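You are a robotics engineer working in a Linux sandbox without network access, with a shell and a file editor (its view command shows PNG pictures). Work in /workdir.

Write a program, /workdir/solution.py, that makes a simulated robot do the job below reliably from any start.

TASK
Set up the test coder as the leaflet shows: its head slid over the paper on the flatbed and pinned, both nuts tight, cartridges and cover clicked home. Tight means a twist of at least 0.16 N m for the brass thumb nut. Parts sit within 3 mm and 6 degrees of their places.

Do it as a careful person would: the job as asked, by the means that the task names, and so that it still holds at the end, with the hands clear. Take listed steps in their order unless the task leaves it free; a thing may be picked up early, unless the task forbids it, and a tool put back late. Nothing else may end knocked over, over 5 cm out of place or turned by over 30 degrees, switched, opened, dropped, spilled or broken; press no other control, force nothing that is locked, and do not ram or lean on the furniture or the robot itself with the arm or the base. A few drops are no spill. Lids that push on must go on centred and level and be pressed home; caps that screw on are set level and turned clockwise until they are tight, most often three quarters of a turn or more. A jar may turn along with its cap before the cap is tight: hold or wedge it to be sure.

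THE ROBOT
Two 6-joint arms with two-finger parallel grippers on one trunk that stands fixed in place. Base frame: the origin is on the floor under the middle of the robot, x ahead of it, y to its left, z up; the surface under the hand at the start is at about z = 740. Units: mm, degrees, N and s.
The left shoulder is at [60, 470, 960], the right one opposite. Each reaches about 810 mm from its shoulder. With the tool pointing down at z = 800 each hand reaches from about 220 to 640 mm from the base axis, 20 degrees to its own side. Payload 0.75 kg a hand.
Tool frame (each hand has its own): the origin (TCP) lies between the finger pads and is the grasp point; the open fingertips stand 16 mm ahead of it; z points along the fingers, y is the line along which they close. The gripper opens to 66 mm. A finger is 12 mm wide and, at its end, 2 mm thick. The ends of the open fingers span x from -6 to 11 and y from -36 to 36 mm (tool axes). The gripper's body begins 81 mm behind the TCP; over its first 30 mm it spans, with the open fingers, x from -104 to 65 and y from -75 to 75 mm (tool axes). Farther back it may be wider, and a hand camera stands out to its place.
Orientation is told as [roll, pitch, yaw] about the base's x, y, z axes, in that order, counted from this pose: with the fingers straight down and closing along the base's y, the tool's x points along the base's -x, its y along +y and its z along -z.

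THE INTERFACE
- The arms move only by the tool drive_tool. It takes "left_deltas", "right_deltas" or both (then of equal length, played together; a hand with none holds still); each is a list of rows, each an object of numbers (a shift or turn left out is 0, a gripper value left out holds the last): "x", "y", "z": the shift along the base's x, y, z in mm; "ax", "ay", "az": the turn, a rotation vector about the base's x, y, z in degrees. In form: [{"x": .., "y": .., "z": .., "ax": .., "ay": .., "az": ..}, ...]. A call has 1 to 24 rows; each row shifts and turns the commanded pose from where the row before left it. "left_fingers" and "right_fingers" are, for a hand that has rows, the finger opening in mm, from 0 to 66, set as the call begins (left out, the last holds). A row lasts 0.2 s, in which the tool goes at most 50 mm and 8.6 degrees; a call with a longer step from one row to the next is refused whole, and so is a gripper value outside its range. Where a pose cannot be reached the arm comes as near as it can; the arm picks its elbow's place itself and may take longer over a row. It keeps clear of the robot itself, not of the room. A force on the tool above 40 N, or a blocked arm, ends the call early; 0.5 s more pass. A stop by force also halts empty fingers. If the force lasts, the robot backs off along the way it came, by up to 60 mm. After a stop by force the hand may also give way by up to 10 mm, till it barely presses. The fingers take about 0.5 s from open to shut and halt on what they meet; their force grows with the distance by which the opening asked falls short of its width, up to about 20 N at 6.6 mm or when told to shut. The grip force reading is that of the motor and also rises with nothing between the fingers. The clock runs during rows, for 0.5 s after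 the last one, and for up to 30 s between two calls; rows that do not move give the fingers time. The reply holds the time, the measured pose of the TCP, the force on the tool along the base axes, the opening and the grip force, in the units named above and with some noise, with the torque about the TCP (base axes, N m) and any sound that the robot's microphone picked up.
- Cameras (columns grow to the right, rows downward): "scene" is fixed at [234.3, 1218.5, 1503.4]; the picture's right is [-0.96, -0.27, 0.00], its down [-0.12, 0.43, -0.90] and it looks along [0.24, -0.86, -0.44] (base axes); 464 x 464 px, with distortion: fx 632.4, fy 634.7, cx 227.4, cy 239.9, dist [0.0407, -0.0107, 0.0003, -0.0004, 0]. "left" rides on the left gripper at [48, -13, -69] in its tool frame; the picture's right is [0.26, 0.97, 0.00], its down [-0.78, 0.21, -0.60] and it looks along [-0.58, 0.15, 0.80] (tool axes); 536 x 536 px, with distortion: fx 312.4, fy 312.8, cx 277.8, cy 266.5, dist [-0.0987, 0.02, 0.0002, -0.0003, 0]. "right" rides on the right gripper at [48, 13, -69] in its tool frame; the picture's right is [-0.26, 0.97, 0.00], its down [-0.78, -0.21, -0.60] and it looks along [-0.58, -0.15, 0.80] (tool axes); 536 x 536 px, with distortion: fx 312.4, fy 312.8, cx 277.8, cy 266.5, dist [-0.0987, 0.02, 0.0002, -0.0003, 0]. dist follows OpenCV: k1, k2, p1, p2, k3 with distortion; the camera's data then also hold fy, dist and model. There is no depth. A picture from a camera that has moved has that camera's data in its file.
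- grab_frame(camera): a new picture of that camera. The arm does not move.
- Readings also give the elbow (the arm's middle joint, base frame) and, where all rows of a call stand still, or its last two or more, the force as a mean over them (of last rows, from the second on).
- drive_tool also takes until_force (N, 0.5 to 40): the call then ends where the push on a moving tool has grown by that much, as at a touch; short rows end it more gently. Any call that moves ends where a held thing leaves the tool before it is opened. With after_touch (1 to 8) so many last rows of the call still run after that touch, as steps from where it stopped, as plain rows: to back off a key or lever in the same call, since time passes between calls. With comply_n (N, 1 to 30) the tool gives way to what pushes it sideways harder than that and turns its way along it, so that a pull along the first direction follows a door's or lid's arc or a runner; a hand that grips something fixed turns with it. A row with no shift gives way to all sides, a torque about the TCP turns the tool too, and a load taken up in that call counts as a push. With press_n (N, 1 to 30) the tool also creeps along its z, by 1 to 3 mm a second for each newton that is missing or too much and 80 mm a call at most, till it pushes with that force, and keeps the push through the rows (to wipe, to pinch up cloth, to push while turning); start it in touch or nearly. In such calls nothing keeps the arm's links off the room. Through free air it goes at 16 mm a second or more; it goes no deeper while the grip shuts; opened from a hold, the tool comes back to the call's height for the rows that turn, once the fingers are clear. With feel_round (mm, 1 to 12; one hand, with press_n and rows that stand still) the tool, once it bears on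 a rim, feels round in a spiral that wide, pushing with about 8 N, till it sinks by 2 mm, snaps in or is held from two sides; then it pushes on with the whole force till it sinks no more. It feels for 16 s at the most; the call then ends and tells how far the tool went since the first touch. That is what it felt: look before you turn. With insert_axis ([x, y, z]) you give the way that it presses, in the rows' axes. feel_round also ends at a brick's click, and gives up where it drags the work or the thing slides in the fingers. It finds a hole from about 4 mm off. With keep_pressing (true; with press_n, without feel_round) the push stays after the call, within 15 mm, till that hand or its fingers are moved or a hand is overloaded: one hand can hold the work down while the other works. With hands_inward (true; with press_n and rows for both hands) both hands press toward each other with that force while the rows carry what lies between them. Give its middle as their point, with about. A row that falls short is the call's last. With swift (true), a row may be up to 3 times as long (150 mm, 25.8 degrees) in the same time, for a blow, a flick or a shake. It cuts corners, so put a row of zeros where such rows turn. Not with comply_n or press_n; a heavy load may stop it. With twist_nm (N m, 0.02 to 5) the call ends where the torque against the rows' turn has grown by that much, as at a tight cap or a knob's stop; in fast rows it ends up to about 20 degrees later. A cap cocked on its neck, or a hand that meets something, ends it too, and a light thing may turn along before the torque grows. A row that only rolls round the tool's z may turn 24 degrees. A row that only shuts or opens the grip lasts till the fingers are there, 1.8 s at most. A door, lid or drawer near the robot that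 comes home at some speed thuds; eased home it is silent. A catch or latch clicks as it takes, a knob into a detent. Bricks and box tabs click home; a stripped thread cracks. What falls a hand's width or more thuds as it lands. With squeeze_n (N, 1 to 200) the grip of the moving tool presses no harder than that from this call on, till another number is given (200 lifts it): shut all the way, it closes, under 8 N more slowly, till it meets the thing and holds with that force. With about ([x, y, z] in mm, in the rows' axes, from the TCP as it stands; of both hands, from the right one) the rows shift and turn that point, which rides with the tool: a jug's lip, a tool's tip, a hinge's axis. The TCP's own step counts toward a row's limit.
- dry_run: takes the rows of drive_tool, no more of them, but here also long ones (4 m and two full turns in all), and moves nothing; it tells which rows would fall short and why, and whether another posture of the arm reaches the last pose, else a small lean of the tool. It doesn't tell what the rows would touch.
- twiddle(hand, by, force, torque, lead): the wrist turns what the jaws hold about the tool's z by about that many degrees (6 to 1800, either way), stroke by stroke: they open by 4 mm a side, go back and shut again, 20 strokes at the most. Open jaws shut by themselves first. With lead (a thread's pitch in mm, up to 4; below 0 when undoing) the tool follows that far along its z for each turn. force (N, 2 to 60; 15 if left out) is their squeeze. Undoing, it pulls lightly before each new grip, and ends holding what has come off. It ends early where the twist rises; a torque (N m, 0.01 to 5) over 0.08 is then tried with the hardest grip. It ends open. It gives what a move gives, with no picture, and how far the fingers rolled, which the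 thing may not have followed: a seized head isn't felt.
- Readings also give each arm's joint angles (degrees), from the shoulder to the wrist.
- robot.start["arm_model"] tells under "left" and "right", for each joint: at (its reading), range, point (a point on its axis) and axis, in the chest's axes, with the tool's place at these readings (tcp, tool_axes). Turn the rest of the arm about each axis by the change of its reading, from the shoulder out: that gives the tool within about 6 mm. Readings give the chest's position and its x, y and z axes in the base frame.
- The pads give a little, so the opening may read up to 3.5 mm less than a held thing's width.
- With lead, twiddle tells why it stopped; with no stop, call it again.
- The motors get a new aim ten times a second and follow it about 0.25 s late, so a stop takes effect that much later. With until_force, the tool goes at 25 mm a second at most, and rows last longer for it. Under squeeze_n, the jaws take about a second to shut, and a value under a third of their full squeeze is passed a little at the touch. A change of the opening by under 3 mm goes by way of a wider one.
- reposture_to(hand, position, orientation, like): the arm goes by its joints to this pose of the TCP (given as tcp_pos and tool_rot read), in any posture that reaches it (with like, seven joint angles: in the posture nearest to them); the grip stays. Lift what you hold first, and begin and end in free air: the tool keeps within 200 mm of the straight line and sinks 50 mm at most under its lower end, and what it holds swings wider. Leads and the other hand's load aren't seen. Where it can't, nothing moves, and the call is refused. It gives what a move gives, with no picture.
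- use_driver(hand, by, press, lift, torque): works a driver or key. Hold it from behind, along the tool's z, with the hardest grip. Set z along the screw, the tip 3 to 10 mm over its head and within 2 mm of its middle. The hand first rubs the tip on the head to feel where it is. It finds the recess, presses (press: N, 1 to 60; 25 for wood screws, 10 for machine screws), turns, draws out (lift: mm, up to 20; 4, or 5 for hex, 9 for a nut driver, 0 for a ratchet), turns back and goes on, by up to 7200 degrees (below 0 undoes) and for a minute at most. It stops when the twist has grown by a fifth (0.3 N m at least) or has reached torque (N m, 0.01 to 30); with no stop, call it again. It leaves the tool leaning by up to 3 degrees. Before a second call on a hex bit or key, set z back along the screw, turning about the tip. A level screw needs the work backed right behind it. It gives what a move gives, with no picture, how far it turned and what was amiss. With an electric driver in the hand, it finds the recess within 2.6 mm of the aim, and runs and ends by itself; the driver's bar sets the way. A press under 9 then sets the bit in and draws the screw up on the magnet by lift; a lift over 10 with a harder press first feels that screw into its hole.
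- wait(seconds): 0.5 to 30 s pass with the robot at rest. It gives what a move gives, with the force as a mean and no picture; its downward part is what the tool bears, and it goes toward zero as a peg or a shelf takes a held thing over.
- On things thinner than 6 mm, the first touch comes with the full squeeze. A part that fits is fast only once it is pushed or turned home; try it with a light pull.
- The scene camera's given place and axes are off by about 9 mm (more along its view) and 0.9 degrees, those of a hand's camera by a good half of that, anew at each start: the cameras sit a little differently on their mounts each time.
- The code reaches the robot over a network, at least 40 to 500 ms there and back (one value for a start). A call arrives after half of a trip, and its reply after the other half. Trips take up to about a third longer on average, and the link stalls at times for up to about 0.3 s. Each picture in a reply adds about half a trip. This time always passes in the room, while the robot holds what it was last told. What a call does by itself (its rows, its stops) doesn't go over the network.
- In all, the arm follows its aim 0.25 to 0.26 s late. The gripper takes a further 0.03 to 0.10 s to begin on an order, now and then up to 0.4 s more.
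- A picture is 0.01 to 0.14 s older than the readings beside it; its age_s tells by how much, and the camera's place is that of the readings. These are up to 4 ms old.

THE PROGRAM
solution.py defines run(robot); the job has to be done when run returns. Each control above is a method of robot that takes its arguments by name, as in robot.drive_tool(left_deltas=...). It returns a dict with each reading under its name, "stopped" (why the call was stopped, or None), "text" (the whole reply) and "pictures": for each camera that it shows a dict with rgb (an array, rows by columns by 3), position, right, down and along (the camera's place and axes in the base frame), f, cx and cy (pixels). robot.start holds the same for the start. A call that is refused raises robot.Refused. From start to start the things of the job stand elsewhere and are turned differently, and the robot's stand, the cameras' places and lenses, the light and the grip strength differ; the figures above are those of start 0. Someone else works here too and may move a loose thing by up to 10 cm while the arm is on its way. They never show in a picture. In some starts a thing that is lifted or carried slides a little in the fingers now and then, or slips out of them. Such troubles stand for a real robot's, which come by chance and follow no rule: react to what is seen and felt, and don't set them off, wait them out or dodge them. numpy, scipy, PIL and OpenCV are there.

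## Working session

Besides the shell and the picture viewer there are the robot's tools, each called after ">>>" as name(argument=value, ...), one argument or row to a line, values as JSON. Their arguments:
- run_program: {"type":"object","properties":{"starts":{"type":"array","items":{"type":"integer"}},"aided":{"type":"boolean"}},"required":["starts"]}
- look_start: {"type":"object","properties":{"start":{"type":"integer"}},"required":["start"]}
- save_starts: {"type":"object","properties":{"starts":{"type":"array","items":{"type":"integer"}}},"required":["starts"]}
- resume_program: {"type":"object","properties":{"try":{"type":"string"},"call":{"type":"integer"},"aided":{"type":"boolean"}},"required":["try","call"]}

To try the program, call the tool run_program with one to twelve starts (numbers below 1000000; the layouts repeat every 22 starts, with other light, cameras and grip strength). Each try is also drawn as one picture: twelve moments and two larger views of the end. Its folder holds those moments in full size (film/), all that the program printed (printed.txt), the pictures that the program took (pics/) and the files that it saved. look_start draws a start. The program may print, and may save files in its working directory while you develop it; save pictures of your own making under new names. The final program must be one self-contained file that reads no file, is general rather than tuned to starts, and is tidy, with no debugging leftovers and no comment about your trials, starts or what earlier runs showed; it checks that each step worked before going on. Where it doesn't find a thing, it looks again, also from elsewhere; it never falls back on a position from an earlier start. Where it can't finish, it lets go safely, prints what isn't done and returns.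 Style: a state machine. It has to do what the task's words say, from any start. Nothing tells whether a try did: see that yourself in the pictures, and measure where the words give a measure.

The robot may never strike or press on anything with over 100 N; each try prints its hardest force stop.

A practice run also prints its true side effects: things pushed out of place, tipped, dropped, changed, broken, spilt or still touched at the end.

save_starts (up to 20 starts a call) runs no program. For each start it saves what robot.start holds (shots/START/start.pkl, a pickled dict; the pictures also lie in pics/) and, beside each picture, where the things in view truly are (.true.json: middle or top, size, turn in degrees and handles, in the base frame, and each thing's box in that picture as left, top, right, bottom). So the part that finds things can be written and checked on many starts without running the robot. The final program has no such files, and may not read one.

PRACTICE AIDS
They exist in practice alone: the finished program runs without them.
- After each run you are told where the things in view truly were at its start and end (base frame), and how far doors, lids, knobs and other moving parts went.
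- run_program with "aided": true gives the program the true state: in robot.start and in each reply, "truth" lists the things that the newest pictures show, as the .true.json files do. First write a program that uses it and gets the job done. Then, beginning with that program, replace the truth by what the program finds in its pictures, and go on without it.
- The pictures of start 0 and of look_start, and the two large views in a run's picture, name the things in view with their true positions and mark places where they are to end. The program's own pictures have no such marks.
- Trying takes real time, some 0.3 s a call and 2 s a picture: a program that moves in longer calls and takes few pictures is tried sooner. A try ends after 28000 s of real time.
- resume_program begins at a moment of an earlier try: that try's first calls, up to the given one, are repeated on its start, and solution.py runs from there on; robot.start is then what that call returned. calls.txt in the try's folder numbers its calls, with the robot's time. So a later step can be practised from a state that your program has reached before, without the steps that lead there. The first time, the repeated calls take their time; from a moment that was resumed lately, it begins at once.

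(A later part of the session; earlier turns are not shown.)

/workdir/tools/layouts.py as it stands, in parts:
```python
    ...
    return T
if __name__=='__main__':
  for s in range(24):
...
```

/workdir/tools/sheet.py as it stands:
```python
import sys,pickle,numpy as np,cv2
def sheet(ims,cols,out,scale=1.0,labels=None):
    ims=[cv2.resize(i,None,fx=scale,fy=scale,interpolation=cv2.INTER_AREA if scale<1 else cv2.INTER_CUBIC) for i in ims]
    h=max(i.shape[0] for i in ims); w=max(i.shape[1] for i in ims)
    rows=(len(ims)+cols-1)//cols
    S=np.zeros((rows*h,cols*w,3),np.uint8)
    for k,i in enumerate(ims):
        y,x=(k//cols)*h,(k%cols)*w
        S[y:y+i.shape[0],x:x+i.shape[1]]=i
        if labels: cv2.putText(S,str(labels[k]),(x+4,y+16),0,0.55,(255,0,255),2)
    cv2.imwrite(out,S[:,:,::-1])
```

```bash
cd /workdir; python3 -c "
import sys,glob; sys.path.insert(0,'tools')
from sheet import *
F=sorted(glob.glob(f'runs/007_start20/pics/*left.png'))[1:]
ims=[np.clip(cv2.imread(f)[::-1,::-1,::-1]*1.5,0,255).astype(np.uint8) for f in F]
sheet(ims,4,f'view/a.png',0.92,[f[-13:] for f in F])
import pickle
L=pickle.load(open('runs/007_start20/log.pkl','rb'))
np.set_printoptions(precision=1,suppress=True,linewidth=200)
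c=np.array(L[0][1]['right_tcp_pos'])
for rows,r in L[:110]:
    for w in rows: c=c+[w.get(k,0) for k in 'xyz']
    if L.index((rows,r))<78 and L.index((rows,r))>53: continue
    print(rows[0] if rows else '',np.array(r['right_tcp_pos'])-c,r['right_tool_rot'],r['right_joint angles'],r['right_contact_force'],round(r.get('real',0),2))
" | cut -c1-170
```

```text
 [0. 0. 0.] [-0.6, 0.5, 0.3] [51.7, 15.0, 0.0, 81.1, 0.0, 84.6, 51.3] [-0.4, -0.4, -0.4] 0
{} [ 0.2  0.2 -0.1] [-0.5, 0.4, 0.3] [51.7, 15.0, 0.0, 81.1, 0.0, 84.5, 51.3] [2.4, 2.1, 1.1] 0.54
{} [ 0.1  0.2 -0.1] [-0.5, 0.4, 0.3] [51.7, 15.0, 0.0, 81.2, 0.0, 84.5, 51.3] [2.0, 3.0, 1.7] 0.45
{'x': 10, 'y': -5, 'z': -10} [-0.9 -0.4  4.8] [0.1, -0.1, 0.1] [43.3, 19.8, 0.0, 84.6, 0.0, 75.4, 43.2] [0.9, 0.5, 2.9] 0.8
 [-1.1 -0.3  4.1] [0.0, -0.1, 0.1] [43.3, 19.9, 0.0, 84.7, 0.0, 75.4, 43.1] [0.3, -0.1, 2.4] 0
 [-1.2 -0.5  3.5] [0.0, 0.0, 0.1] [43.3, 19.9, 0.0, 84.8, 0.0, 75.4, 43.1] [-0.1, 0.5, 2.4] 0
{'x': 2.0} [-2.5 -1.3  1.1] [-0.2, 0.2, 0.3] [43.2, 20.2, 0.0, 84.8, 0.0, 75.3, 42.9] [-4.8, -3.7, -0.7] 0.46
{'x': 2.0} [-3.  -0.8  1.5] [-0.3, 0.2, 0.3] [43.1, 20.5, 0.0, 84.2, 0.0, 75.7, 42.8] [-5.6, -4.3, 0.1] 0.48
{'x': 2.0} [-3.1 -1.2  1.4] [-0.3, 0.3, 0.2] [42.9, 20.8, 0.0, 83.8, 0.0, 75.8, 42.6] [-4.9, -5.8, -1.8] 0.72
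{'x': 2.0} [-2.7 -1.4  1.1] [-0.3, 0.3, 0.2] [42.7, 21.1, 0.0, 83.4, 0.0, 76.0, 42.4] [-5.2, -4.7, -1.0] 0.46
{'x': 2.0} [-3.  -0.6  1. ] [-0.3, 0.3, 0.3] [42.6, 21.5, 0.0, 82.8, 0.0, 76.1, 42.3] [-5.9, -4.5, -1.5] 0.47
{'x': 2.0} [-2.9 -0.9  0.8] [-0.3, 0.3, 0.2] [42.4, 21.7, 0.0, 82.5, 0.0, 76.3, 42.1] [-6.2, -3.8, -0.4] 0.5
{'x': 2.0} [-2.7 -0.9  1. ] [-0.3, 0.3, 0.2] [42.2, 22.0, 0.0, 82.0, 0.0, 76.4, 42.0] [-4.6, -4.4, -1.3] 0.46
{'x': 2.0} [-3.  -0.4  1.2] [-0.3, 0.3, 0.3] [42.1, 22.3, 0.0, 81.4, 0.0, 76.7, 41.8] [-5.6, -5.4, -2.1] 0.63
{'x': -2.0} [-0.5 -0.8  1. ] [-0.3, 0.3, 0.2] [42.1, 22.4, 0.0, 81.4, 0.0, 76.7, 41.8] [-0.1, -0.7, 1.3] 0.54
{'x': -2.0} [-0.1 -0.8 -0.3] [-0.4, 0.5, 0.3] [42.2, 22.4, 0.0, 81.7, 0.0, 76.6, 41.8] [2.6, 1.4, 0.6] 0.53
{'x': -2.0} [ 0.2 -0.8 -2.3] [-0.6, 0.7, 0.3] [42.3, 22.4, 0.0, 82.1, 0.0, 76.5, 41.9] [4.4, 3.5, 1.6] 0.45
{'x': -2.0} [ 0.3 -1.5 -4.7] [-0.8, 0.9, 0.3] [42.4, 22.3, 0.0, 82.6, 0.0, 76.3, 42.0] [5.1, 5.4, 0.0] 0.48
{'x': -2.0} [ 0.2 -0.8 -5.9] [-0.9, 1.0, 0.4] [42.7, 22.3, 0.0, 82.9, 0.0, 76.2, 42.2] [5.7, 5.6, 0.1] 0.67
{'x': -2.0} [ 0.3 -1.4 -8. ] [-1.1, 1.2, 0.3] [42.8, 22.3, 0.0, 83.4, 0.0, 76.0, 42.4] [6.9, 5.6, -0.6] 0.46
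{'x': -2.0} [ 0.1 -1.  -8.3] [-1.1, 1.2, 0.4] [43.0, 22.0, 0.0, 83.8, 0.0, 75.9, 42.6] [7.9, 6.4, 0.6] 0.5
{'x': -2.0} [ 0.6 -1.4 -8.2] [-1.1, 1.2, 0.3] [43.1, 21.7, 0.0, 84.3, 0.0, 75.6, 42.7] [6.7, 6.1, -0.6] 0.47
{'x': 2.0} [-1.5 -1.4 -8. ] [-1.1, 1.2, 0.3] [43.1, 21.6, 0.0, 84.4, 0.0, 75.6, 42.7] [2.7, 1.7, -2.4] 0.44
{'x': 2.0} [-3.4 -1.4 -7.7] [-1.0, 1.1, 0.3] [43.1, 21.6, 0.0, 84.3, 0.0, 75.6, 42.7] [-0.2, -0.4, -1.8] 0.63
{'x': 2.0} [-3.1 -1.5 -5.3] [-0.8, 0.9, 0.2] [42.9, 21.6, 0.0, 83.8, 0.0, 75.8, 42.6] [-1.3, -2.5, -2.7] 0.5
{'x': 2.0} [-2.7 -1.1 -1.8] [-0.6, 0.6, 0.2] [42.7, 21.6, 0.0, 83.2, 0.0, 76.1, 42.4] [-3.7, -3.6, -2.5] 0.46
{'x': 2.0} [-3.  -0.3  0. ] [-0.4, 0.4, 0.3] [42.6, 21.6, 0.0, 82.8, 0.0, 76.2, 42.3] [-5.2, -3.9, -1.7] 0.49
{'x': 2.0} [-2.2 -0.6  0.7] [-0.3, 0.3, 0.2] [42.4, 21.9, 0.0, 82.3, 0.0, 76.3, 42.1] [-5.7, -5.5, -1.2] 0.45
{'x': 2.0} [-2.6 -0.8  0.4] [-0.3, 0.3, 0.2] [42.2, 22.1, 0.0, 82.0, 0.0, 76.4, 41.9] [-5.3, -4.5, -0.6] 0.68
{'x': 2.0} [-2.6 -0.6  0.8] [-0.3, 0.3, 0.2] [42.1, 22.4, 0.0, 81.4, 0.0, 76.6, 41.8] [-4.7, -4.1, -1.5] 0.46
{'y': 2.0} [-1.6 -1.7  1.6] [-0.2, 0.2, 0.2] [42.0, 22.5, 0.0, 81.1, 0.0, 76.8, 41.8] [-5.2, -4.6, -1.5] 0.55
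{'y': 2.0} [-1.3 -1.8  1. ] [-0.2, 0.3, 0.3] [42.2, 22.9, 0.0, 80.6, 0.0, 76.9, 41.8] [-5.0, -4.2, -2.0] 0.48
{'y': 2.0} [-1.2 -2.6  0.8] [-0.2, 0.3, 0.3] [42.3, 23.1, 0.0, 80.4, 0.0, 77.0, 41.9] [-5.4, -4.8, -1.6] 0.46
{'y': 2.0} [-1.4 -2.1  0.6] [-0.3, 0.3, 0.4] [42.6, 23.4, 0.0, 79.8, 0.0, 77.2, 42.1] [-5.2, -5.0, -1.1] 0.61
{'y': 2.0} [-0.3 -2.1  1.4] [-0.2, 0.3, 0.4] [42.7, 23.8, 0.0, 79.1, 0.0, 77.5, 42.2] [-5.4, -5.2, -1.1] 0.46
{'y': 2.0} [-0.6 -2.4  0.6] [-0.3, 0.3, 0.4] [42.8, 24.0, 0.0, 78.8, 0.0, 77.6, 42.4] [-4.8, -5.4, -0.6] 0.44
{'y': 2.0} [-0.5 -2.5  1.2] [-0.3, 0.3, 0.4] [43.0, 24.2, 0.0, 78.4, 0.0, 77.8, 42.6] [-5.4, -5.4, -1.3] 0.51
{'y': 2.0} [-0.6 -2.8  0.9] [-0.3, 0.3, 0.3] [43.1, 24.5, 0.0, 78.0, 0.0, 77.9, 42.8] [-5.3, -5.2, -1.5] 0.45
{'y': -2.0} [-0.5 -0.7  0.9] [-0.3, 0.3, 0.3] [43.2, 24.5, 0.0, 78.0, 0.0, 77.9, 42.8] [-2.5, -2.9, -0.3] 0.63
{'y': -2.0} [-0.7  1.2  0.6] [-0.3, 0.3, 0.3] [43.2, 24.5, 0.0, 78.1, 0.0, 77.9, 42.8] [2.3, 2.4, 0.9] 0.45
{'y': -2.0} [-1.2  1.3 -1.8] [-0.6, 0.6, 0.3] [43.0, 24.5, 0.0, 78.5, 0.0, 77.8, 42.7] [3.5, 5.3, 1.4] 0.52
{'y': -2.0} [-0.9  0.9 -3. ] [-0.7, 0.8, 0.2] [42.8, 24.5, 0.0, 78.8, 0.0, 77.8, 42.5] [4.7, 4.3, 1.5] 0.5
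{'y': -2.0} [-0.9  1.1 -4.7] [-0.8, 0.9, 0.2] [42.6, 24.5, 0.0, 79.2, 0.0, 77.6, 42.3] [5.4, 6.1, 1.2] 0.51
{'y': -2.0} [-1.2  0.4 -7.6] [-1.0, 1.2, 0.2] [42.4, 24.5, 0.0, 79.8, 0.0, 77.4, 42.1] [7.8, 6.1, -0.3] 0.71
{'y': -2.0} [-1.4  0.8 -8.6] [-1.1, 1.2, 0.2] [42.3, 24.3, 0.0, 80.3, 0.0, 77.1, 42.0] [7.4, 5.9, 0.3] 0.48
{'y': -2.0} [-1.6  1.1 -8.4] [-1.1, 1.2, 0.2] [42.1, 24.0, 0.0, 80.7, 0.0, 77.0, 41.9] [7.1, 6.9, -0.6] 0.55
{'y': 2.0} [-1.6 -0.9 -8.2] [-1.1, 1.2, 0.2] [42.1, 24.0, 0.0, 80.7, 0.0, 77.0, 41.9] [2.0, 1.0, -2.1] 0.52
{'y': 2.0} [-1.5 -2.7 -7.7] [-1.0, 1.1, 0.2] [42.1, 24.0, 0.0, 80.6, 0.0, 77.0, 41.9] [-1.1, -0.5, -1.8] 0.5
{'y': 2.0} [-1.  -3.1 -5.8] [-0.8, 0.9, 0.3] [42.3, 23.9, 0.0, 80.2, 0.0, 77.1, 41.9] [-1.7, -1.9, -2.7] 0.7
{'y': 2.0} [-0.8 -2.4 -3.4] [-0.6, 0.7, 0.3] [42.5, 23.9, 0.0, 79.8, 0.0, 77.2, 42.1] [-3.4, -3.0, -2.0] 0.56
{'y': 2.0} [-0.9 -2.4 -1.6] [-0.4, 0.5, 0.4] [42.7, 23.9, 0.0, 79.4, 0.0, 77.3, 42.3] [-4.7, -5.3, -1.8] 0.57
{'y': 2.0} [-0.8 -2.2  0.4] [-0.2, 0.3, 0.4] [42.9, 24.0, 0.0, 78.9, 0.0, 77.5, 42.4] [-5.5, -5.6, -0.8] 0.47
{'y': 2.0} [-0.9 -2.3  0.1] [-0.3, 0.3, 0.3] [43.0, 24.3, 0.0, 78.5, 0.0, 77.6, 42.6] [-5.0, -4.7, -1.4] 0.62
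{'y': 2.0} [-1.  -2.5  1.2] [-0.3, 0.3, 0.3] [43.2, 24.5, 0.0, 78.1, 0.0, 77.9, 42.8] [-5.5, -4.2, -2.2] 0.71
{'ax': 0.8} [-1.5  0.1 -4.4] [-0.3, 0.9, 0.3] [43.3, 24.6, 0.0, 75.8, 0.5, 80.5, 42.9] [2.4, 1.7, 0.2] 0.69
{'ax': 0.8} [-0.9  0.7 -7.6] [0.5, 1.0, 0.2] [43.1, 24.6, 0.0, 76.4, 1.1, 79.4, 42.6] [6.5, 7.2, 0.5] 0.49
{'ax': 0.8} [-0.3  0.9 -8.8] [1.0, 1.1, 0.2] [42.8, 24.6, 0.0, 76.7, 1.6, 78.9, 42.3] [6.8, 7.8, -0.6] 0.54
{'ax': 0.8} [-1.3  0.5 -8.8] [1.7, 1.4, 0.3] [42.5, 24.2, 0.0, 77.3, 2.3, 78.4, 41.8] [7.5, 6.7, -0.6] 0.48
{'ax': 0.8} [-1.5  0.7 -9.4] [2.4, 1.2, 0.2] [42.4, 23.9, 0.0, 78.0, 2.7, 77.5, 41.6] [7.3, 6.6, -0.4] 0.46
{'ax': -0.8} [-1.8 -0.2 -8.6] [2.2, 1.4, 0.2] [42.4, 23.8, 0.0, 78.0, 2.7, 77.8, 41.6] [2.5, 1.8, -2.4] 0.65
{'ax': -0.8} [-1.2 -1.7 -5.9] [1.7, 1.3, 0.3] [42.4, 23.8, 0.0, 77.5, 2.2, 78.6, 41.7] [-1.7, -2.0, -2.3] 0.48
{'ax': -0.8} [-1.3 -1.9 -3.7] [1.0, 0.9, 0.3] [42.7, 23.7, 0.0, 77.0, 1.3, 79.3, 42.1] [-3.1, -2.0, -2.9] 0.46
{'ax': -0.8} [-1.3 -2.3 -0.2] [0.4, 0.7, 0.3] [42.9, 23.8, 0.0, 76.3, 0.8, 80.2, 42.4] [-4.8, -4.6, -1.8] 0.5
{'ax': -0.8} [-1.3 -1.6  1.6] [-0.1, 0.4, 0.4] [43.2, 23.9, 0.0, 75.8, 0.2, 80.7, 42.8] [-6.2, -5.4, -0.6] 0.52
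{'ay': 0.8} [-1.8 -1.1  1. ] [-0.4, 1.0, 0.4] [43.2, 24.3, 0.0, 75.2, 0.4, 81.5, 42.8] [-6.6, -4.9, -1.1] 0.68
{'ay': 0.8} [-2.6 -0.5  0.9] [-0.4, 1.9, 0.4] [43.1, 24.8, 0.0, 74.5, 1.0, 82.4, 42.5] [-6.3, -5.5, -1.5] 0.48
{'ay': 0.8} [-2.3 -0.8  0.6] [-0.5, 2.7, 0.2] [42.8, 25.3, 0.0, 73.8, 1.5, 83.3, 42.3] [-6.3, -5.3, -1.7] 0.49
{'ay': 0.8} [-1.9 -0.6  1.2] [-0.2, 3.4, 0.2] [42.6, 25.6, 0.0, 73.2, 2.1, 83.9, 42.0] [-6.1, -6.0, -1.8] 0.46
{'ay': 0.8} [-1.7 -0.7  1.2] [-0.5, 4.2, 0.1] [42.4, 26.2, 0.0, 72.2, 2.4, 85.1, 41.9] [-5.1, -4.1, -1.5] 0.5
{'ay': -0.8} [ 0.3 -0.1  0.7] [-0.3, 3.7, 0.2] [42.4, 26.2, 0.0, 72.2, 2.3, 84.5, 41.9] [2.9, 2.2, 2.2] 0.67
{'ay': -0.8} [ 0.5 -0.3 -1.8] [-0.6, 3.3, 0.2] [42.5, 26.2, 0.0, 72.7, 1.8, 83.9, 42.0] [4.0, 2.8, 1.1] 0.46
{'ay': -0.8} [ 0.8  0.  -6.3] [-0.6, 2.8, 0.3] [42.7, 26.2, 0.0, 73.6, 1.4, 82.7, 42.2] [6.5, 5.2, 0.7] 0.46
{'ay': -0.8} [ 0.8 -0.8 -8.8] [-1.0, 2.4, 0.3] [42.8, 26.1, 0.0, 74.2, 0.9, 82.1, 42.3] [8.4, 7.2, 0.4] 0.46
{'ay': -0.8} [-0.1 -0.5 -9.7] [-1.4, 1.6, 0.4] [43.3, 25.9, 0.0, 74.8, 0.1, 81.5, 42.8] [6.8, 6.2, -0.9] 0.49
{'az': 0.8} [ 0.3 -0.2 -9.3] [-1.2, 1.4, 0.6] [43.3, 25.7, 0.0, 74.9, 0.1, 81.2, 42.6] [7.9, 6.9, -0.2] 0.45
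{'az': 0.8} [ 0.2 -0.1 -9. ] [-1.1, 1.4, 1.6] [43.3, 25.7, 0.0, 75.0, 0.1, 81.1, 41.6] [4.8, 4.7, -1.4] 0.67
{'az': 0.8} [ 0.   0.  -8.9] [-1.0, 1.5, 2.5] [43.3, 25.6, 0.0, 75.0, 0.2, 81.2, 40.7] [6.5, 6.2, 0.7] 0.48
{'az': 0.8} [-0.3  0.  -8.9] [-1.0, 1.5, 3.4] [43.3, 25.6, 0.0, 75.1, 0.3, 81.1, 39.8] [6.4, 6.7, 1.2] 0.49
{'az': 0.8} [ 0.5 -0.4 -9.2] [-1.0, 1.3, 4.3] [43.3, 25.6, 0.0, 75.2, 0.0, 80.9, 38.9] [5.1, 5.2, -0.8] 0.48
{'az': -0.8} [ 0.1 -0.2 -9.1] [-0.9, 1.3, 4.1] [43.3, 25.5, 0.0, 75.2, 0.1, 80.9, 39.1] [7.2, 6.6, 0.0] 0.49
{'az': -0.8} [-0.1 -0.7 -9. ] [-1.1, 1.3, 2.7] [43.3, 25.5, 0.0, 75.2, 0.1, 81.0, 40.5] [1.6, 1.6, -0.9] 0.6
{'az': -0.8} [-0.3 -0.5 -8.8] [-1.0, 1.4, 1.9] [43.3, 25.5, 0.0, 75.2, 0.2, 81.0, 41.2] [5.5, 4.9, -0.2] 0.69
{'az': -0.8} [-0.6 -0.3 -8.6] [-1.0, 1.4, 1.1] [43.3, 25.5, 0.0, 75.2, 0.2, 81.0, 42.0] [4.8, 4.2, -0.4] 0.55
{'az': -0.8} [-0.6 -0.9 -8. ] [-1.1, 1.4, 0.6] [43.3, 25.4, 0.0, 75.2, 0.2, 81.2, 42.6] [3.3, 3.5, -1.2] 0.51
{'x': 3.195772704167267, 'y': -9.604265724722593, 'z': -7.650441267730089, 'ax': -3.2231490964764724, 'ay': 2.0884682613351493, 'az': 5.50340769703629} [-2.8  0.   2.1] [
{} [-2.6 -0.3  1.9] [-14.7, 17.8, 31.5] [41.6, 35.3, 0.0, 68.6, -11.5, 96.1, 8.5] [-5.7, -5.2, -0.6] 0.64
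```

View /workdir/view/a.png

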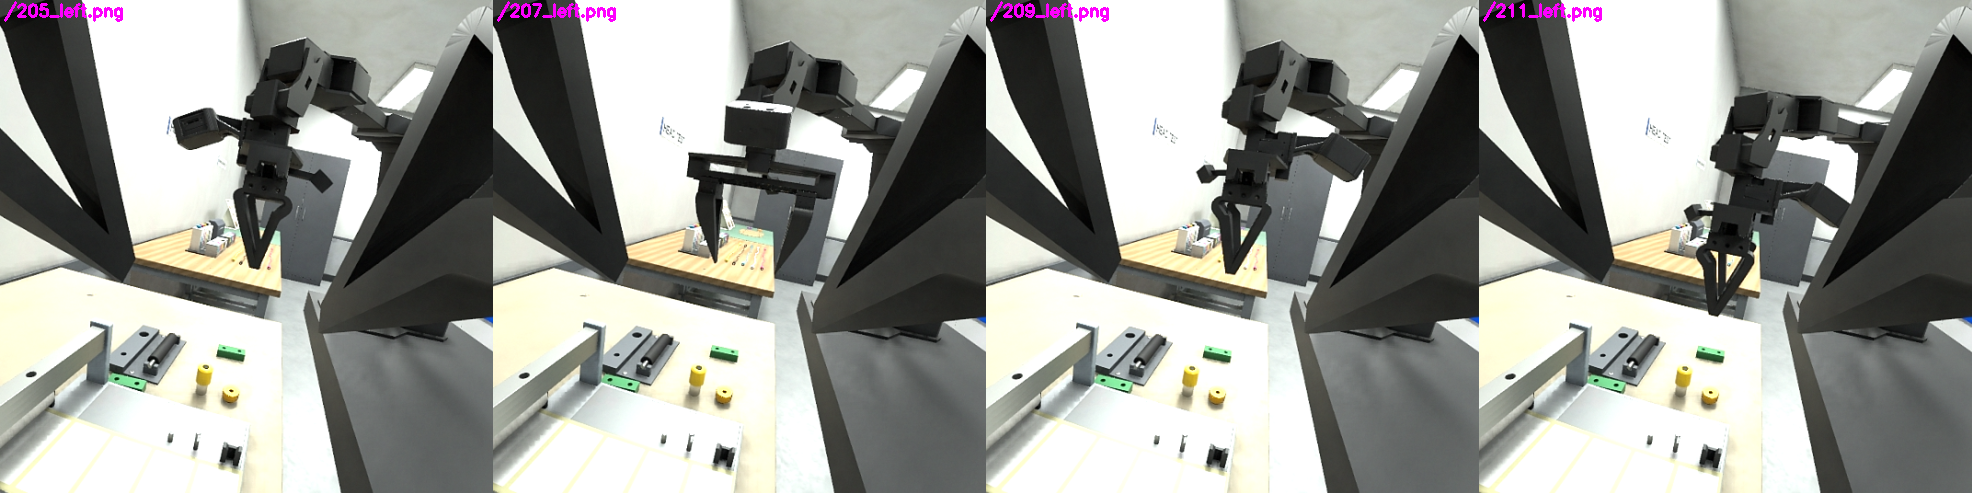

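```bash
cd /workdir; cat > dev/kin0.py <<'E'
import numpy as np
from scipy.spatial.transform import Rotation as Rot
R0=np.diag([-1.,1,-1])
def rmat(rpy): return Rot.from_euler('xyz',rpy,degrees=True).as_matrix()@R0
def Rz(a): c,s=np.cos(a),np.sin(a); return np.array([[c,-s,0],[s,c,0],[0,0,1]])
def Ry(a): c,s=np.cos(a),np.sin(a); return np.array([[c,0,s],[0,1,0],[-s,0,c]])
L1,L2,L3,B=305.9,300.0,200.0,np.radians(11.27)
def fk(q,h,P=None):
    L1_,L2_,L3_,B_=P if P is not None else (L1,L2,L3,B)
    s=1 if h=='right' else -1
    q=np.radians(q); S=np.array([60,-470*s,960.])
    A=Rz(s*q[0]); E=S+A@Ry(q[1]+B_)@[0,0,L1_]
    F=A@Ry(q[1]+q[2]); W=E+F[:,2]*L2_
    R=F@Rz(s*q[3])@Ry(q[4])@Rz(s*q[5])
    return W+R[:,2]*L3_,R
def ik(p,R,h):
    s=1 if h=='right' else -1
    w=p-R[:,2]*L3-[60,-470*s,960.]
    a=np.arctan2(w[1],w[0]); r=np.hypot(w[0],w[1]); d=np.linalg.norm(w)
    t=np.arctan2(r,w[2])
    u=t-np.arccos((L1*L1+d*d-L2*L2)/(2*L1*d)); f=t+np.arccos((L2*L2+d*d-L1*L1)/(2*L2*d))
    M=(Rz(a)@Ry(f)).T@R
    q5=np.arctan2(M[1,2],M[0,2]); q6=np.arccos(M[2,2]); q7=np.arctan2(M[2,1],-M[2,0])
    return np.degrees([s*a,u-B,f-u+B,s*q5,q6,s*q7])
E
python3 -c "
import sys,pickle; sys.path.insert(0,'dev')
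from kin0 import *
from scipy.optimize import least_squares
np.set_printoptions(precision=2,suppress=True,linewidth=200)
L=pickle.load(open('runs/007_start20/log.pkl','rb'))
for h in ['right','left']:
  def res(P):
    o=[]
    for rows,r in L:
        q=np.delete(r[h+'_joint angles'],2); p,R=fk(q,h,P)
        o.append([*(p-r[h+'_tcp_pos']),*Rot.from_matrix(R@rmat(r[h+'_tool_rot']).T).as_rotvec(degrees=True)])
    return np.array(o)
  o=least_squares(lambda P:res(P).ravel(),[L1,L2,L3,B]); print(o.x,np.degrees(o.x[3]),res(o.x).mean(0),res(o.x).std(0))
h='right'
c=np.array(L[0][1][h+'_tcp_pos']); Rc=rmat(L[0][1][h+'_tool_rot']); qp=None
for i,(rows,r) in enumerate(L):
    for w in rows:
        c=c+[w.get(k,0) for k in 'xyz']; Rc=Rot.from_rotvec([w.get(k,0) for k in ('ax','ay','az')],degrees=True).as_matrix()@Rc
    qc=ik(c,Rc,h); q=ik(np.array(r[h+'_tcp_pos']),rmat(r[h+'_tool_rot']),h)
    if qp is not None and (i<32 or i>107) and (i<108 or i%2==0): print(i,'dq',qc-qp,' e',q-qc, ' q',np.round(q))
    qp=qc
"
```

```text
[305.89 300.08 199.77   0.2 ] 11.217389487244406 [-0.01  0.    0.   -0.01  0.02  0.06] [0.21 0.23 0.3  0.05 0.05 0.05]
[305.92 300.02 199.83   0.2 ] 11.2218375829954 [-0.01 -0.01 -0.    0.    0.03 -0.05] [0.23 0.27 0.29 0.05 0.06 0.05]
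1 dq [0. 0. 0. 0. 0. 0.]  e [ 0.   -0.04  0.08 -0.02 -0.18  0.01]  q [52. 15. 81.  0. 85. 51.]
2 dq [0. 0. 0. 0. 0. 0.]  e [ 0.01 -0.05  0.09 -0.02 -0.18  0.02]  q [52. 15. 81.  0. 85. 51.]
3 dq [-8.35  5.75  3.01 -0.12 -8.76 -8.32]  e [-0.   -1.02  0.63  0.11 -0.53  0.17]  q [43. 20. 85.  0. 75. 43.]
4 dq [0. 0. 0. 0. 0. 0.]  e [ 0.06 -0.96  0.67  0.03 -0.56  0.25]  q [43. 20. 85. -0. 75. 43.]
5 dq [0. 0. 0. 0. 0. 0.]  e [ 0.02 -0.92  0.73  0.1  -0.59  0.19]  q [43. 20. 85.  0. 75. 43.]
6 dq [-0.17  0.28 -0.43 -0.    0.16 -0.17]  e [ 0.06 -0.9   1.17  0.09 -0.77  0.04]  q [43. 20. 85. -0. 75. 43.]
7 dq [-0.17  0.28 -0.44 -0.    0.16 -0.17]  e [ 0.18 -0.88  1.07  0.02 -0.62  0.18]  q [43. 20. 84. -0. 76. 43.]
8 dq [-0.17  0.28 -0.44 -0.    0.16 -0.17]  e [ 0.12 -0.89  1.12  0.09 -0.57  0.2 ]  q [43. 21. 84. -0. 76. 43.]
9 dq [-0.17  0.28 -0.44 -0.    0.16 -0.17]  e [ 0.06 -0.85  1.11  0.09 -0.61  0.14]  q [43. 21. 83. -0. 76. 42.]
10 dq [-0.17  0.28 -0.45 -0.    0.16 -0.17]  e [ 0.16 -0.79  1.04  0.09 -0.6   0.14]  q [43. 21. 83. -0. 76. 42.]
11 dq [-0.17  0.29 -0.45 -0.    0.17 -0.17]  e [ 0.12 -0.8   1.11  0.09 -0.65  0.2 ]  q [42. 22. 82. -0. 76. 42.]
12 dq [-0.17  0.29 -0.45 -0.    0.17 -0.17]  e [ 0.1  -0.79  1.05  0.09 -0.61  0.18]  q [42. 22. 82. -0. 76. 42.]
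13 dq [-0.17  0.29 -0.46 -0.    0.17 -0.17]  e [ 0.17 -0.78  0.99  0.09 -0.57  0.15]  q [42. 22. 81. -0. 77. 42.]
14 dq [ 0.17 -0.29  0.46  0.   -0.17  0.17]  e [-0.07 -0.46  0.53  0.09 -0.42  0.01]  q [42. 22. 81. -0. 77. 42.]
15 dq [ 0.17 -0.29  0.45  0.   -0.17  0.17]  e [-0.13 -0.19  0.36  0.15 -0.3  -0.16]  q [42. 22. 82.  0. 77. 42.]
16 dq [ 0.17 -0.29  0.45  0.   -0.17  0.17]  e [-0.15  0.14  0.24  0.14 -0.23 -0.18]  q [42. 22. 82.  0. 77. 42.]
17 dq [ 0.17 -0.28  0.45  0.   -0.16  0.17]  e [-0.22  0.37  0.35  0.12 -0.29 -0.25]  q [42. 22. 83.  0. 76. 42.]
18 dq [ 0.17 -0.28  0.44  0.   -0.16  0.17]  e [-0.14  0.6   0.22  0.11 -0.25 -0.27]  q [43. 22. 83.  0. 76. 42.]
19 dq [ 0.17 -0.28  0.44  0.   -0.16  0.17]  e [-0.2   0.84  0.27  0.1  -0.26 -0.23]  q [43. 22. 83. -0. 76. 42.]
20 dq [ 0.17 -0.28  0.44  0.   -0.16  0.17]  e [-0.15  0.88  0.27  0.11 -0.3  -0.28]  q [43. 22. 84.  0. 76. 43.]
21 dq [ 0.17 -0.28  0.43  0.   -0.16  0.17]  e [-0.23  0.89  0.24  0.11 -0.28 -0.27]  q [43. 22. 84.  0. 76. 43.]
22 dq [-0.17  0.28 -0.43 -0.    0.16 -0.17]  e [-0.05  0.59  0.67  0.11 -0.41 -0.08]  q [43. 22. 84.  0. 76. 43.]
23 dq [-0.17  0.28 -0.44 -0.    0.16 -0.17]  e [ 0.11  0.22  1.19  0.12 -0.7   0.08]  q [43. 22. 84.  0. 76. 43.]
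24 dq [-0.17  0.28 -0.44 -0.    0.16 -0.17]  e [ 0.07 -0.07  1.17  0.13 -0.66  0.14]  q [43. 22. 84.  0. 76. 43.]
25 dq [-0.17  0.28 -0.44 -0.    0.16 -0.17]  e [ 0.1  -0.38  0.96  0.07 -0.5   0.18]  q [43. 22. 83. -0. 76. 43.]
26 dq [-0.17  0.28 -0.45 -0.    0.16 -0.17]  e [ 0.19 -0.6   0.95  0.09 -0.55  0.17]  q [43. 22. 83. -0. 76. 42.]
27 dq [-0.17  0.29 -0.45 -0.    0.17 -0.17]  e [ 0.09 -0.66  0.9   0.09 -0.59  0.17]  q [42. 22. 82. -0. 76. 42.]
28 dq [-0.17  0.29 -0.45 -0.    0.17 -0.17]  e [ 0.1  -0.73  1.08  0.09 -0.69  0.18]  q [42. 22. 82. -0. 76. 42.]
29 dq [-0.17  0.29 -0.46 -0.    0.17 -0.17]  e [ 0.12 -0.73  0.99  0.1  -0.62  0.2 ]  q [42. 22. 81. -0. 77. 42.]
30 dq [ 0.18  0.26 -0.42  0.    0.16  0.18]  e [-0.07 -0.86  1.05  0.1  -0.68  0.01]  q [42. 22. 81. -0. 77. 42.]
31 dq [ 0.18  0.26 -0.42  0.    0.16  0.18]  e [-0.13 -0.76  1.    0.17 -0.66 -0.16]  q [42. 23. 81.  0. 77. 42.]
108 dq [ -1.63  11.28  -6.86 -12.3   14.82 -34.28]  e [-0.2  -0.69  0.61  1.02 -0.14 -0.16]  q [ 42.  35.  69. -11.  96.   9.]
110 dq [ -9.72 -17.86  20.56  39.67 -31.85  48.88]  e [ 0.25  0.9   0.2  -0.57 -0.23  0.65]  q [32. 19. 89. 27. 64. 58.]
112 dq [  0.37  15.03 -30.66 -30.19  40.34 -30.25]  e [-0.18 -0.32  0.45  0.85 -0.27  0.43]  q [ 32.  33.  58.  -2. 104.  28.]
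114 dq [ 13.4   -7.97  26.68  -5.11 -22.7    8.19]  e [-0.08  0.9  -0.01  0.68 -0.05 -0.57]  q [46. 26. 85. -7. 82. 35.]
116 dq [-16.16 -11.55  -0.    27.89  -7.04 -23.15]  e [-0.16  1.1   0.6   0.03  0.15  0.4 ]  q [29. 15. 85. 20. 75. 13.]
118 dq [  7.46   2.79  11.52 -19.58 -20.47  37.37]  e [-0.   -0.86  0.39  0.42 -0.21 -0.11]  q [37. 15. 97.  1. 54. 50.]
120 dq [ 12.15   8.08 -28.6  -10.73  32.83  10.61]  e [ 0.21 -0.76  1.29  0.16 -0.87 -0.11]  q [ 49.  24.  69. -10.  86.  60.]
122 dq [-14.29 -19.33  43.18  20.45 -50.67 -43.48]  e [ 0.05  0.68 -0.23  0.24  0.66  0.13]  q [ 35.   6. 111.  10.  37.  17.]
124 dq [ 16.5   20.45 -41.8  -14.36  61.49  66.53]  e [ 0.33 -0.37  0.22 -0.54 -0.06  0.12]  q [52. 25. 69. -5. 98. 84.]
126 dq [ -9.9  -25.87  45.72  -5.66 -54.36  -1.37]  e [ 0.58  0.56 -0.35 -0.76  0.74  1.12]  q [ 42.   0. 114. -11.  44.  83.]
128 dq [ -6.93   8.84  -5.76  19.4    5.18 -68.58]  e [-0.01 -0.82  0.66  0.62  0.21  0.09]  q [ 35.   8. 110.  10.  49.  14.]
130 dq [ 13.55  19.91 -37.09  -7.44  39.79  -1.1 ]  e [-0.22 -0.8   0.82  0.82 -0.12 -0.01]  q [48. 28. 73.  3. 89. 12.]
132 dq [ -6.08  -1.64   0.17   7.91  -6.55 -13.54]  e [-0.35  1.1  -0.07  0.33  0.89  0.3 ]  q [42. 28. 72. 10. 83. -1.]
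134 dq [-10.52  -1.58  -2.26  -0.06  -1.83   6.02]  e [-0.32  1.32  0.34  0.67  0.4  -0.28]  q [31. 26. 70. 10. 81.  5.]
136 dq [  8.32 -21.42  37.47   6.06 -41.19   2.82]  e [-0.36  1.   -0.46  1.2   0.83 -1.09]  q [ 40.   5. 107.  17.  40.   7.]
138 dq [-10.57  41.95 -53.12  16.72  51.   -13.63]  e [-0.12 -0.62  1.3   0.56 -0.51  0.29]  q [29. 45. 55. 33. 90. -6.]
140 dq [ 21.99 -44.45  52.55 -37.29 -49.93  80.64]  e [ 0.16  0.78 -0.04 -0.6   0.09  0.81]  q [ 52.   2. 107.  -5.  40.  76.]
142 dq [-16.66  24.4  -25.82  25.94  22.27 -84.78]  e [-0.34 -0.24  0.56  0.76  0.1  -0.09]  q [ 34.  25.  81.  22.  63. -10.]
144 dq [ 15.72 -10.71   6.76 -24.11  15.65  98.01]  e [ 0.18  1.05  0.09 -0.49  0.39  0.09]  q [51. 16. 88. -3. 78. 88.]
146 dq [-12.99  12.42 -25.3    4.09  15.12 -17.68]  e [ 0.07 -0.4   0.42 -0.55 -0.13  0.47]  q [37. 27. 63.  1. 93. 71.]
148 dq [  1.98 -29.32  45.12   5.29 -45.69 -15.91]  e [-0.17  0.81 -0.78 -0.47  0.93  0.74]  q [ 39.  -1. 107.   6.  48.  55.]
150 dq [-11.52  25.87 -22.86   7.49  20.87 -36.72]  e [-0.27 -0.92  1.19  0.74 -0.32 -0.01]  q [28. 23. 86. 15. 68. 18.]
152 dq [  1.33   6.41 -12.07   8.1   12.91  -2.9 ]  e [-0.2  -0.57  0.76  0.07 -0.09  0.26]  q [29. 30. 73. 22. 81. 15.]
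154 dq [ -4.99 -11.35  15.26   7.22 -18.95  26.17]  e [ 0.08  1.07 -0.15  0.04  0.14 -0.03]  q [24. 20. 88. 29. 62. 41.]
156 dq [  8.06   4.9    4.97  10.2    1.13 -59.06]  e [-0.36 -0.4   0.38  0.57  0.41  0.12]  q [ 32.  23.  93.  40.  64. -18.]
158 dq [  0.97 -18.56  24.02  -7.23 -13.52   9.01]  e [-0.66  0.68 -0.34  1.2   1.07 -0.83]  q [ 33.   6. 116.  33.  51. -10.]
160 dq [ -3.37  18.12 -46.82 -28.23  36.11  38.48]  e [-0.32 -0.87  1.23  0.93 -0.61 -0.4 ]  q [30. 23. 71.  5. 85. 29.]
162 dq [ 11.35  -1.64   5.19   7.46  -9.66 -25.56]  e [-0.36  0.96 -0.04  0.63  0.37 -0.04]  q [41. 23. 75. 12. 77.  4.]
164 dq [-11.55 -10.46  32.33  24.29 -45.48  21.03]  e [ 0.11  0.76  0.3   0.24 -0.26 -0.09]  q [ 30.  12. 108.  36.  31.  25.]
166 dq [ -3.53  29.63 -54.65   2.55  67.41 -13.48]  e [-0.3  -0.16  0.55  0.63 -0.28  0.52]  q [26. 41. 53. 39. 98. 12.]
```

```bash
cd /workdir; cat > tools/zoom.py <<'E'
import sys,cv2,numpy as np
def zoom(f,s=2.0,box=None,gain=1.0,gamma=0.75):
    im=cv2.imread(f)[::-1,::-1] if isinstance(f,str) else f
    im=(255*np.clip(im*gain/255.,0,1)**gamma).astype(np.uint8)
    x0,y0,x1,y1=box or (0,0,im.shape[1],im.shape[0])
    o=cv2.resize(im[y0:y1,x0:x1],None,fx=s,fy=s,interpolation=cv2.INTER_CUBIC)
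    st=50 if s<3 else 20
    for x in range((x0+st-1)//st*st,x1,st):
        X=int((x-x0+.5)*s); cv2.putText(o,str(x),(X-10,10),0,0.4,(255,0,255),1)
        for y in range((y0+st-1)//st*st,y1,st):
            Y=int((y-y0+.5)*s); cv2.drawMarker(o,(X,Y),(255,0,255),0,5,1)
    for y in range((y0+st-1)//st*st,y1,st): cv2.putText(o,str(y),(0,int((y-y0+.5)*s)+4),0,0.4,(255,0,255),1)
    return o
if __name__=='__main__':
    cv2.imwrite('/workdir/view/a.png',np.hstack([zoom(f,1.85) for f in sys.argv[1:]]))
E
P=runs/006_start20/pics; python3 tools/zoom.py $P/000_left.png $P/006_left.png; cp view/a.png view/b.png;  python3 tools/zoom.py $P/013_left.png $P/018_left.png; cp view/a.png view/c.png; python3 tools/zoom.py $P/032_right.png $P/055_right.png
```

```text
(no output)
```

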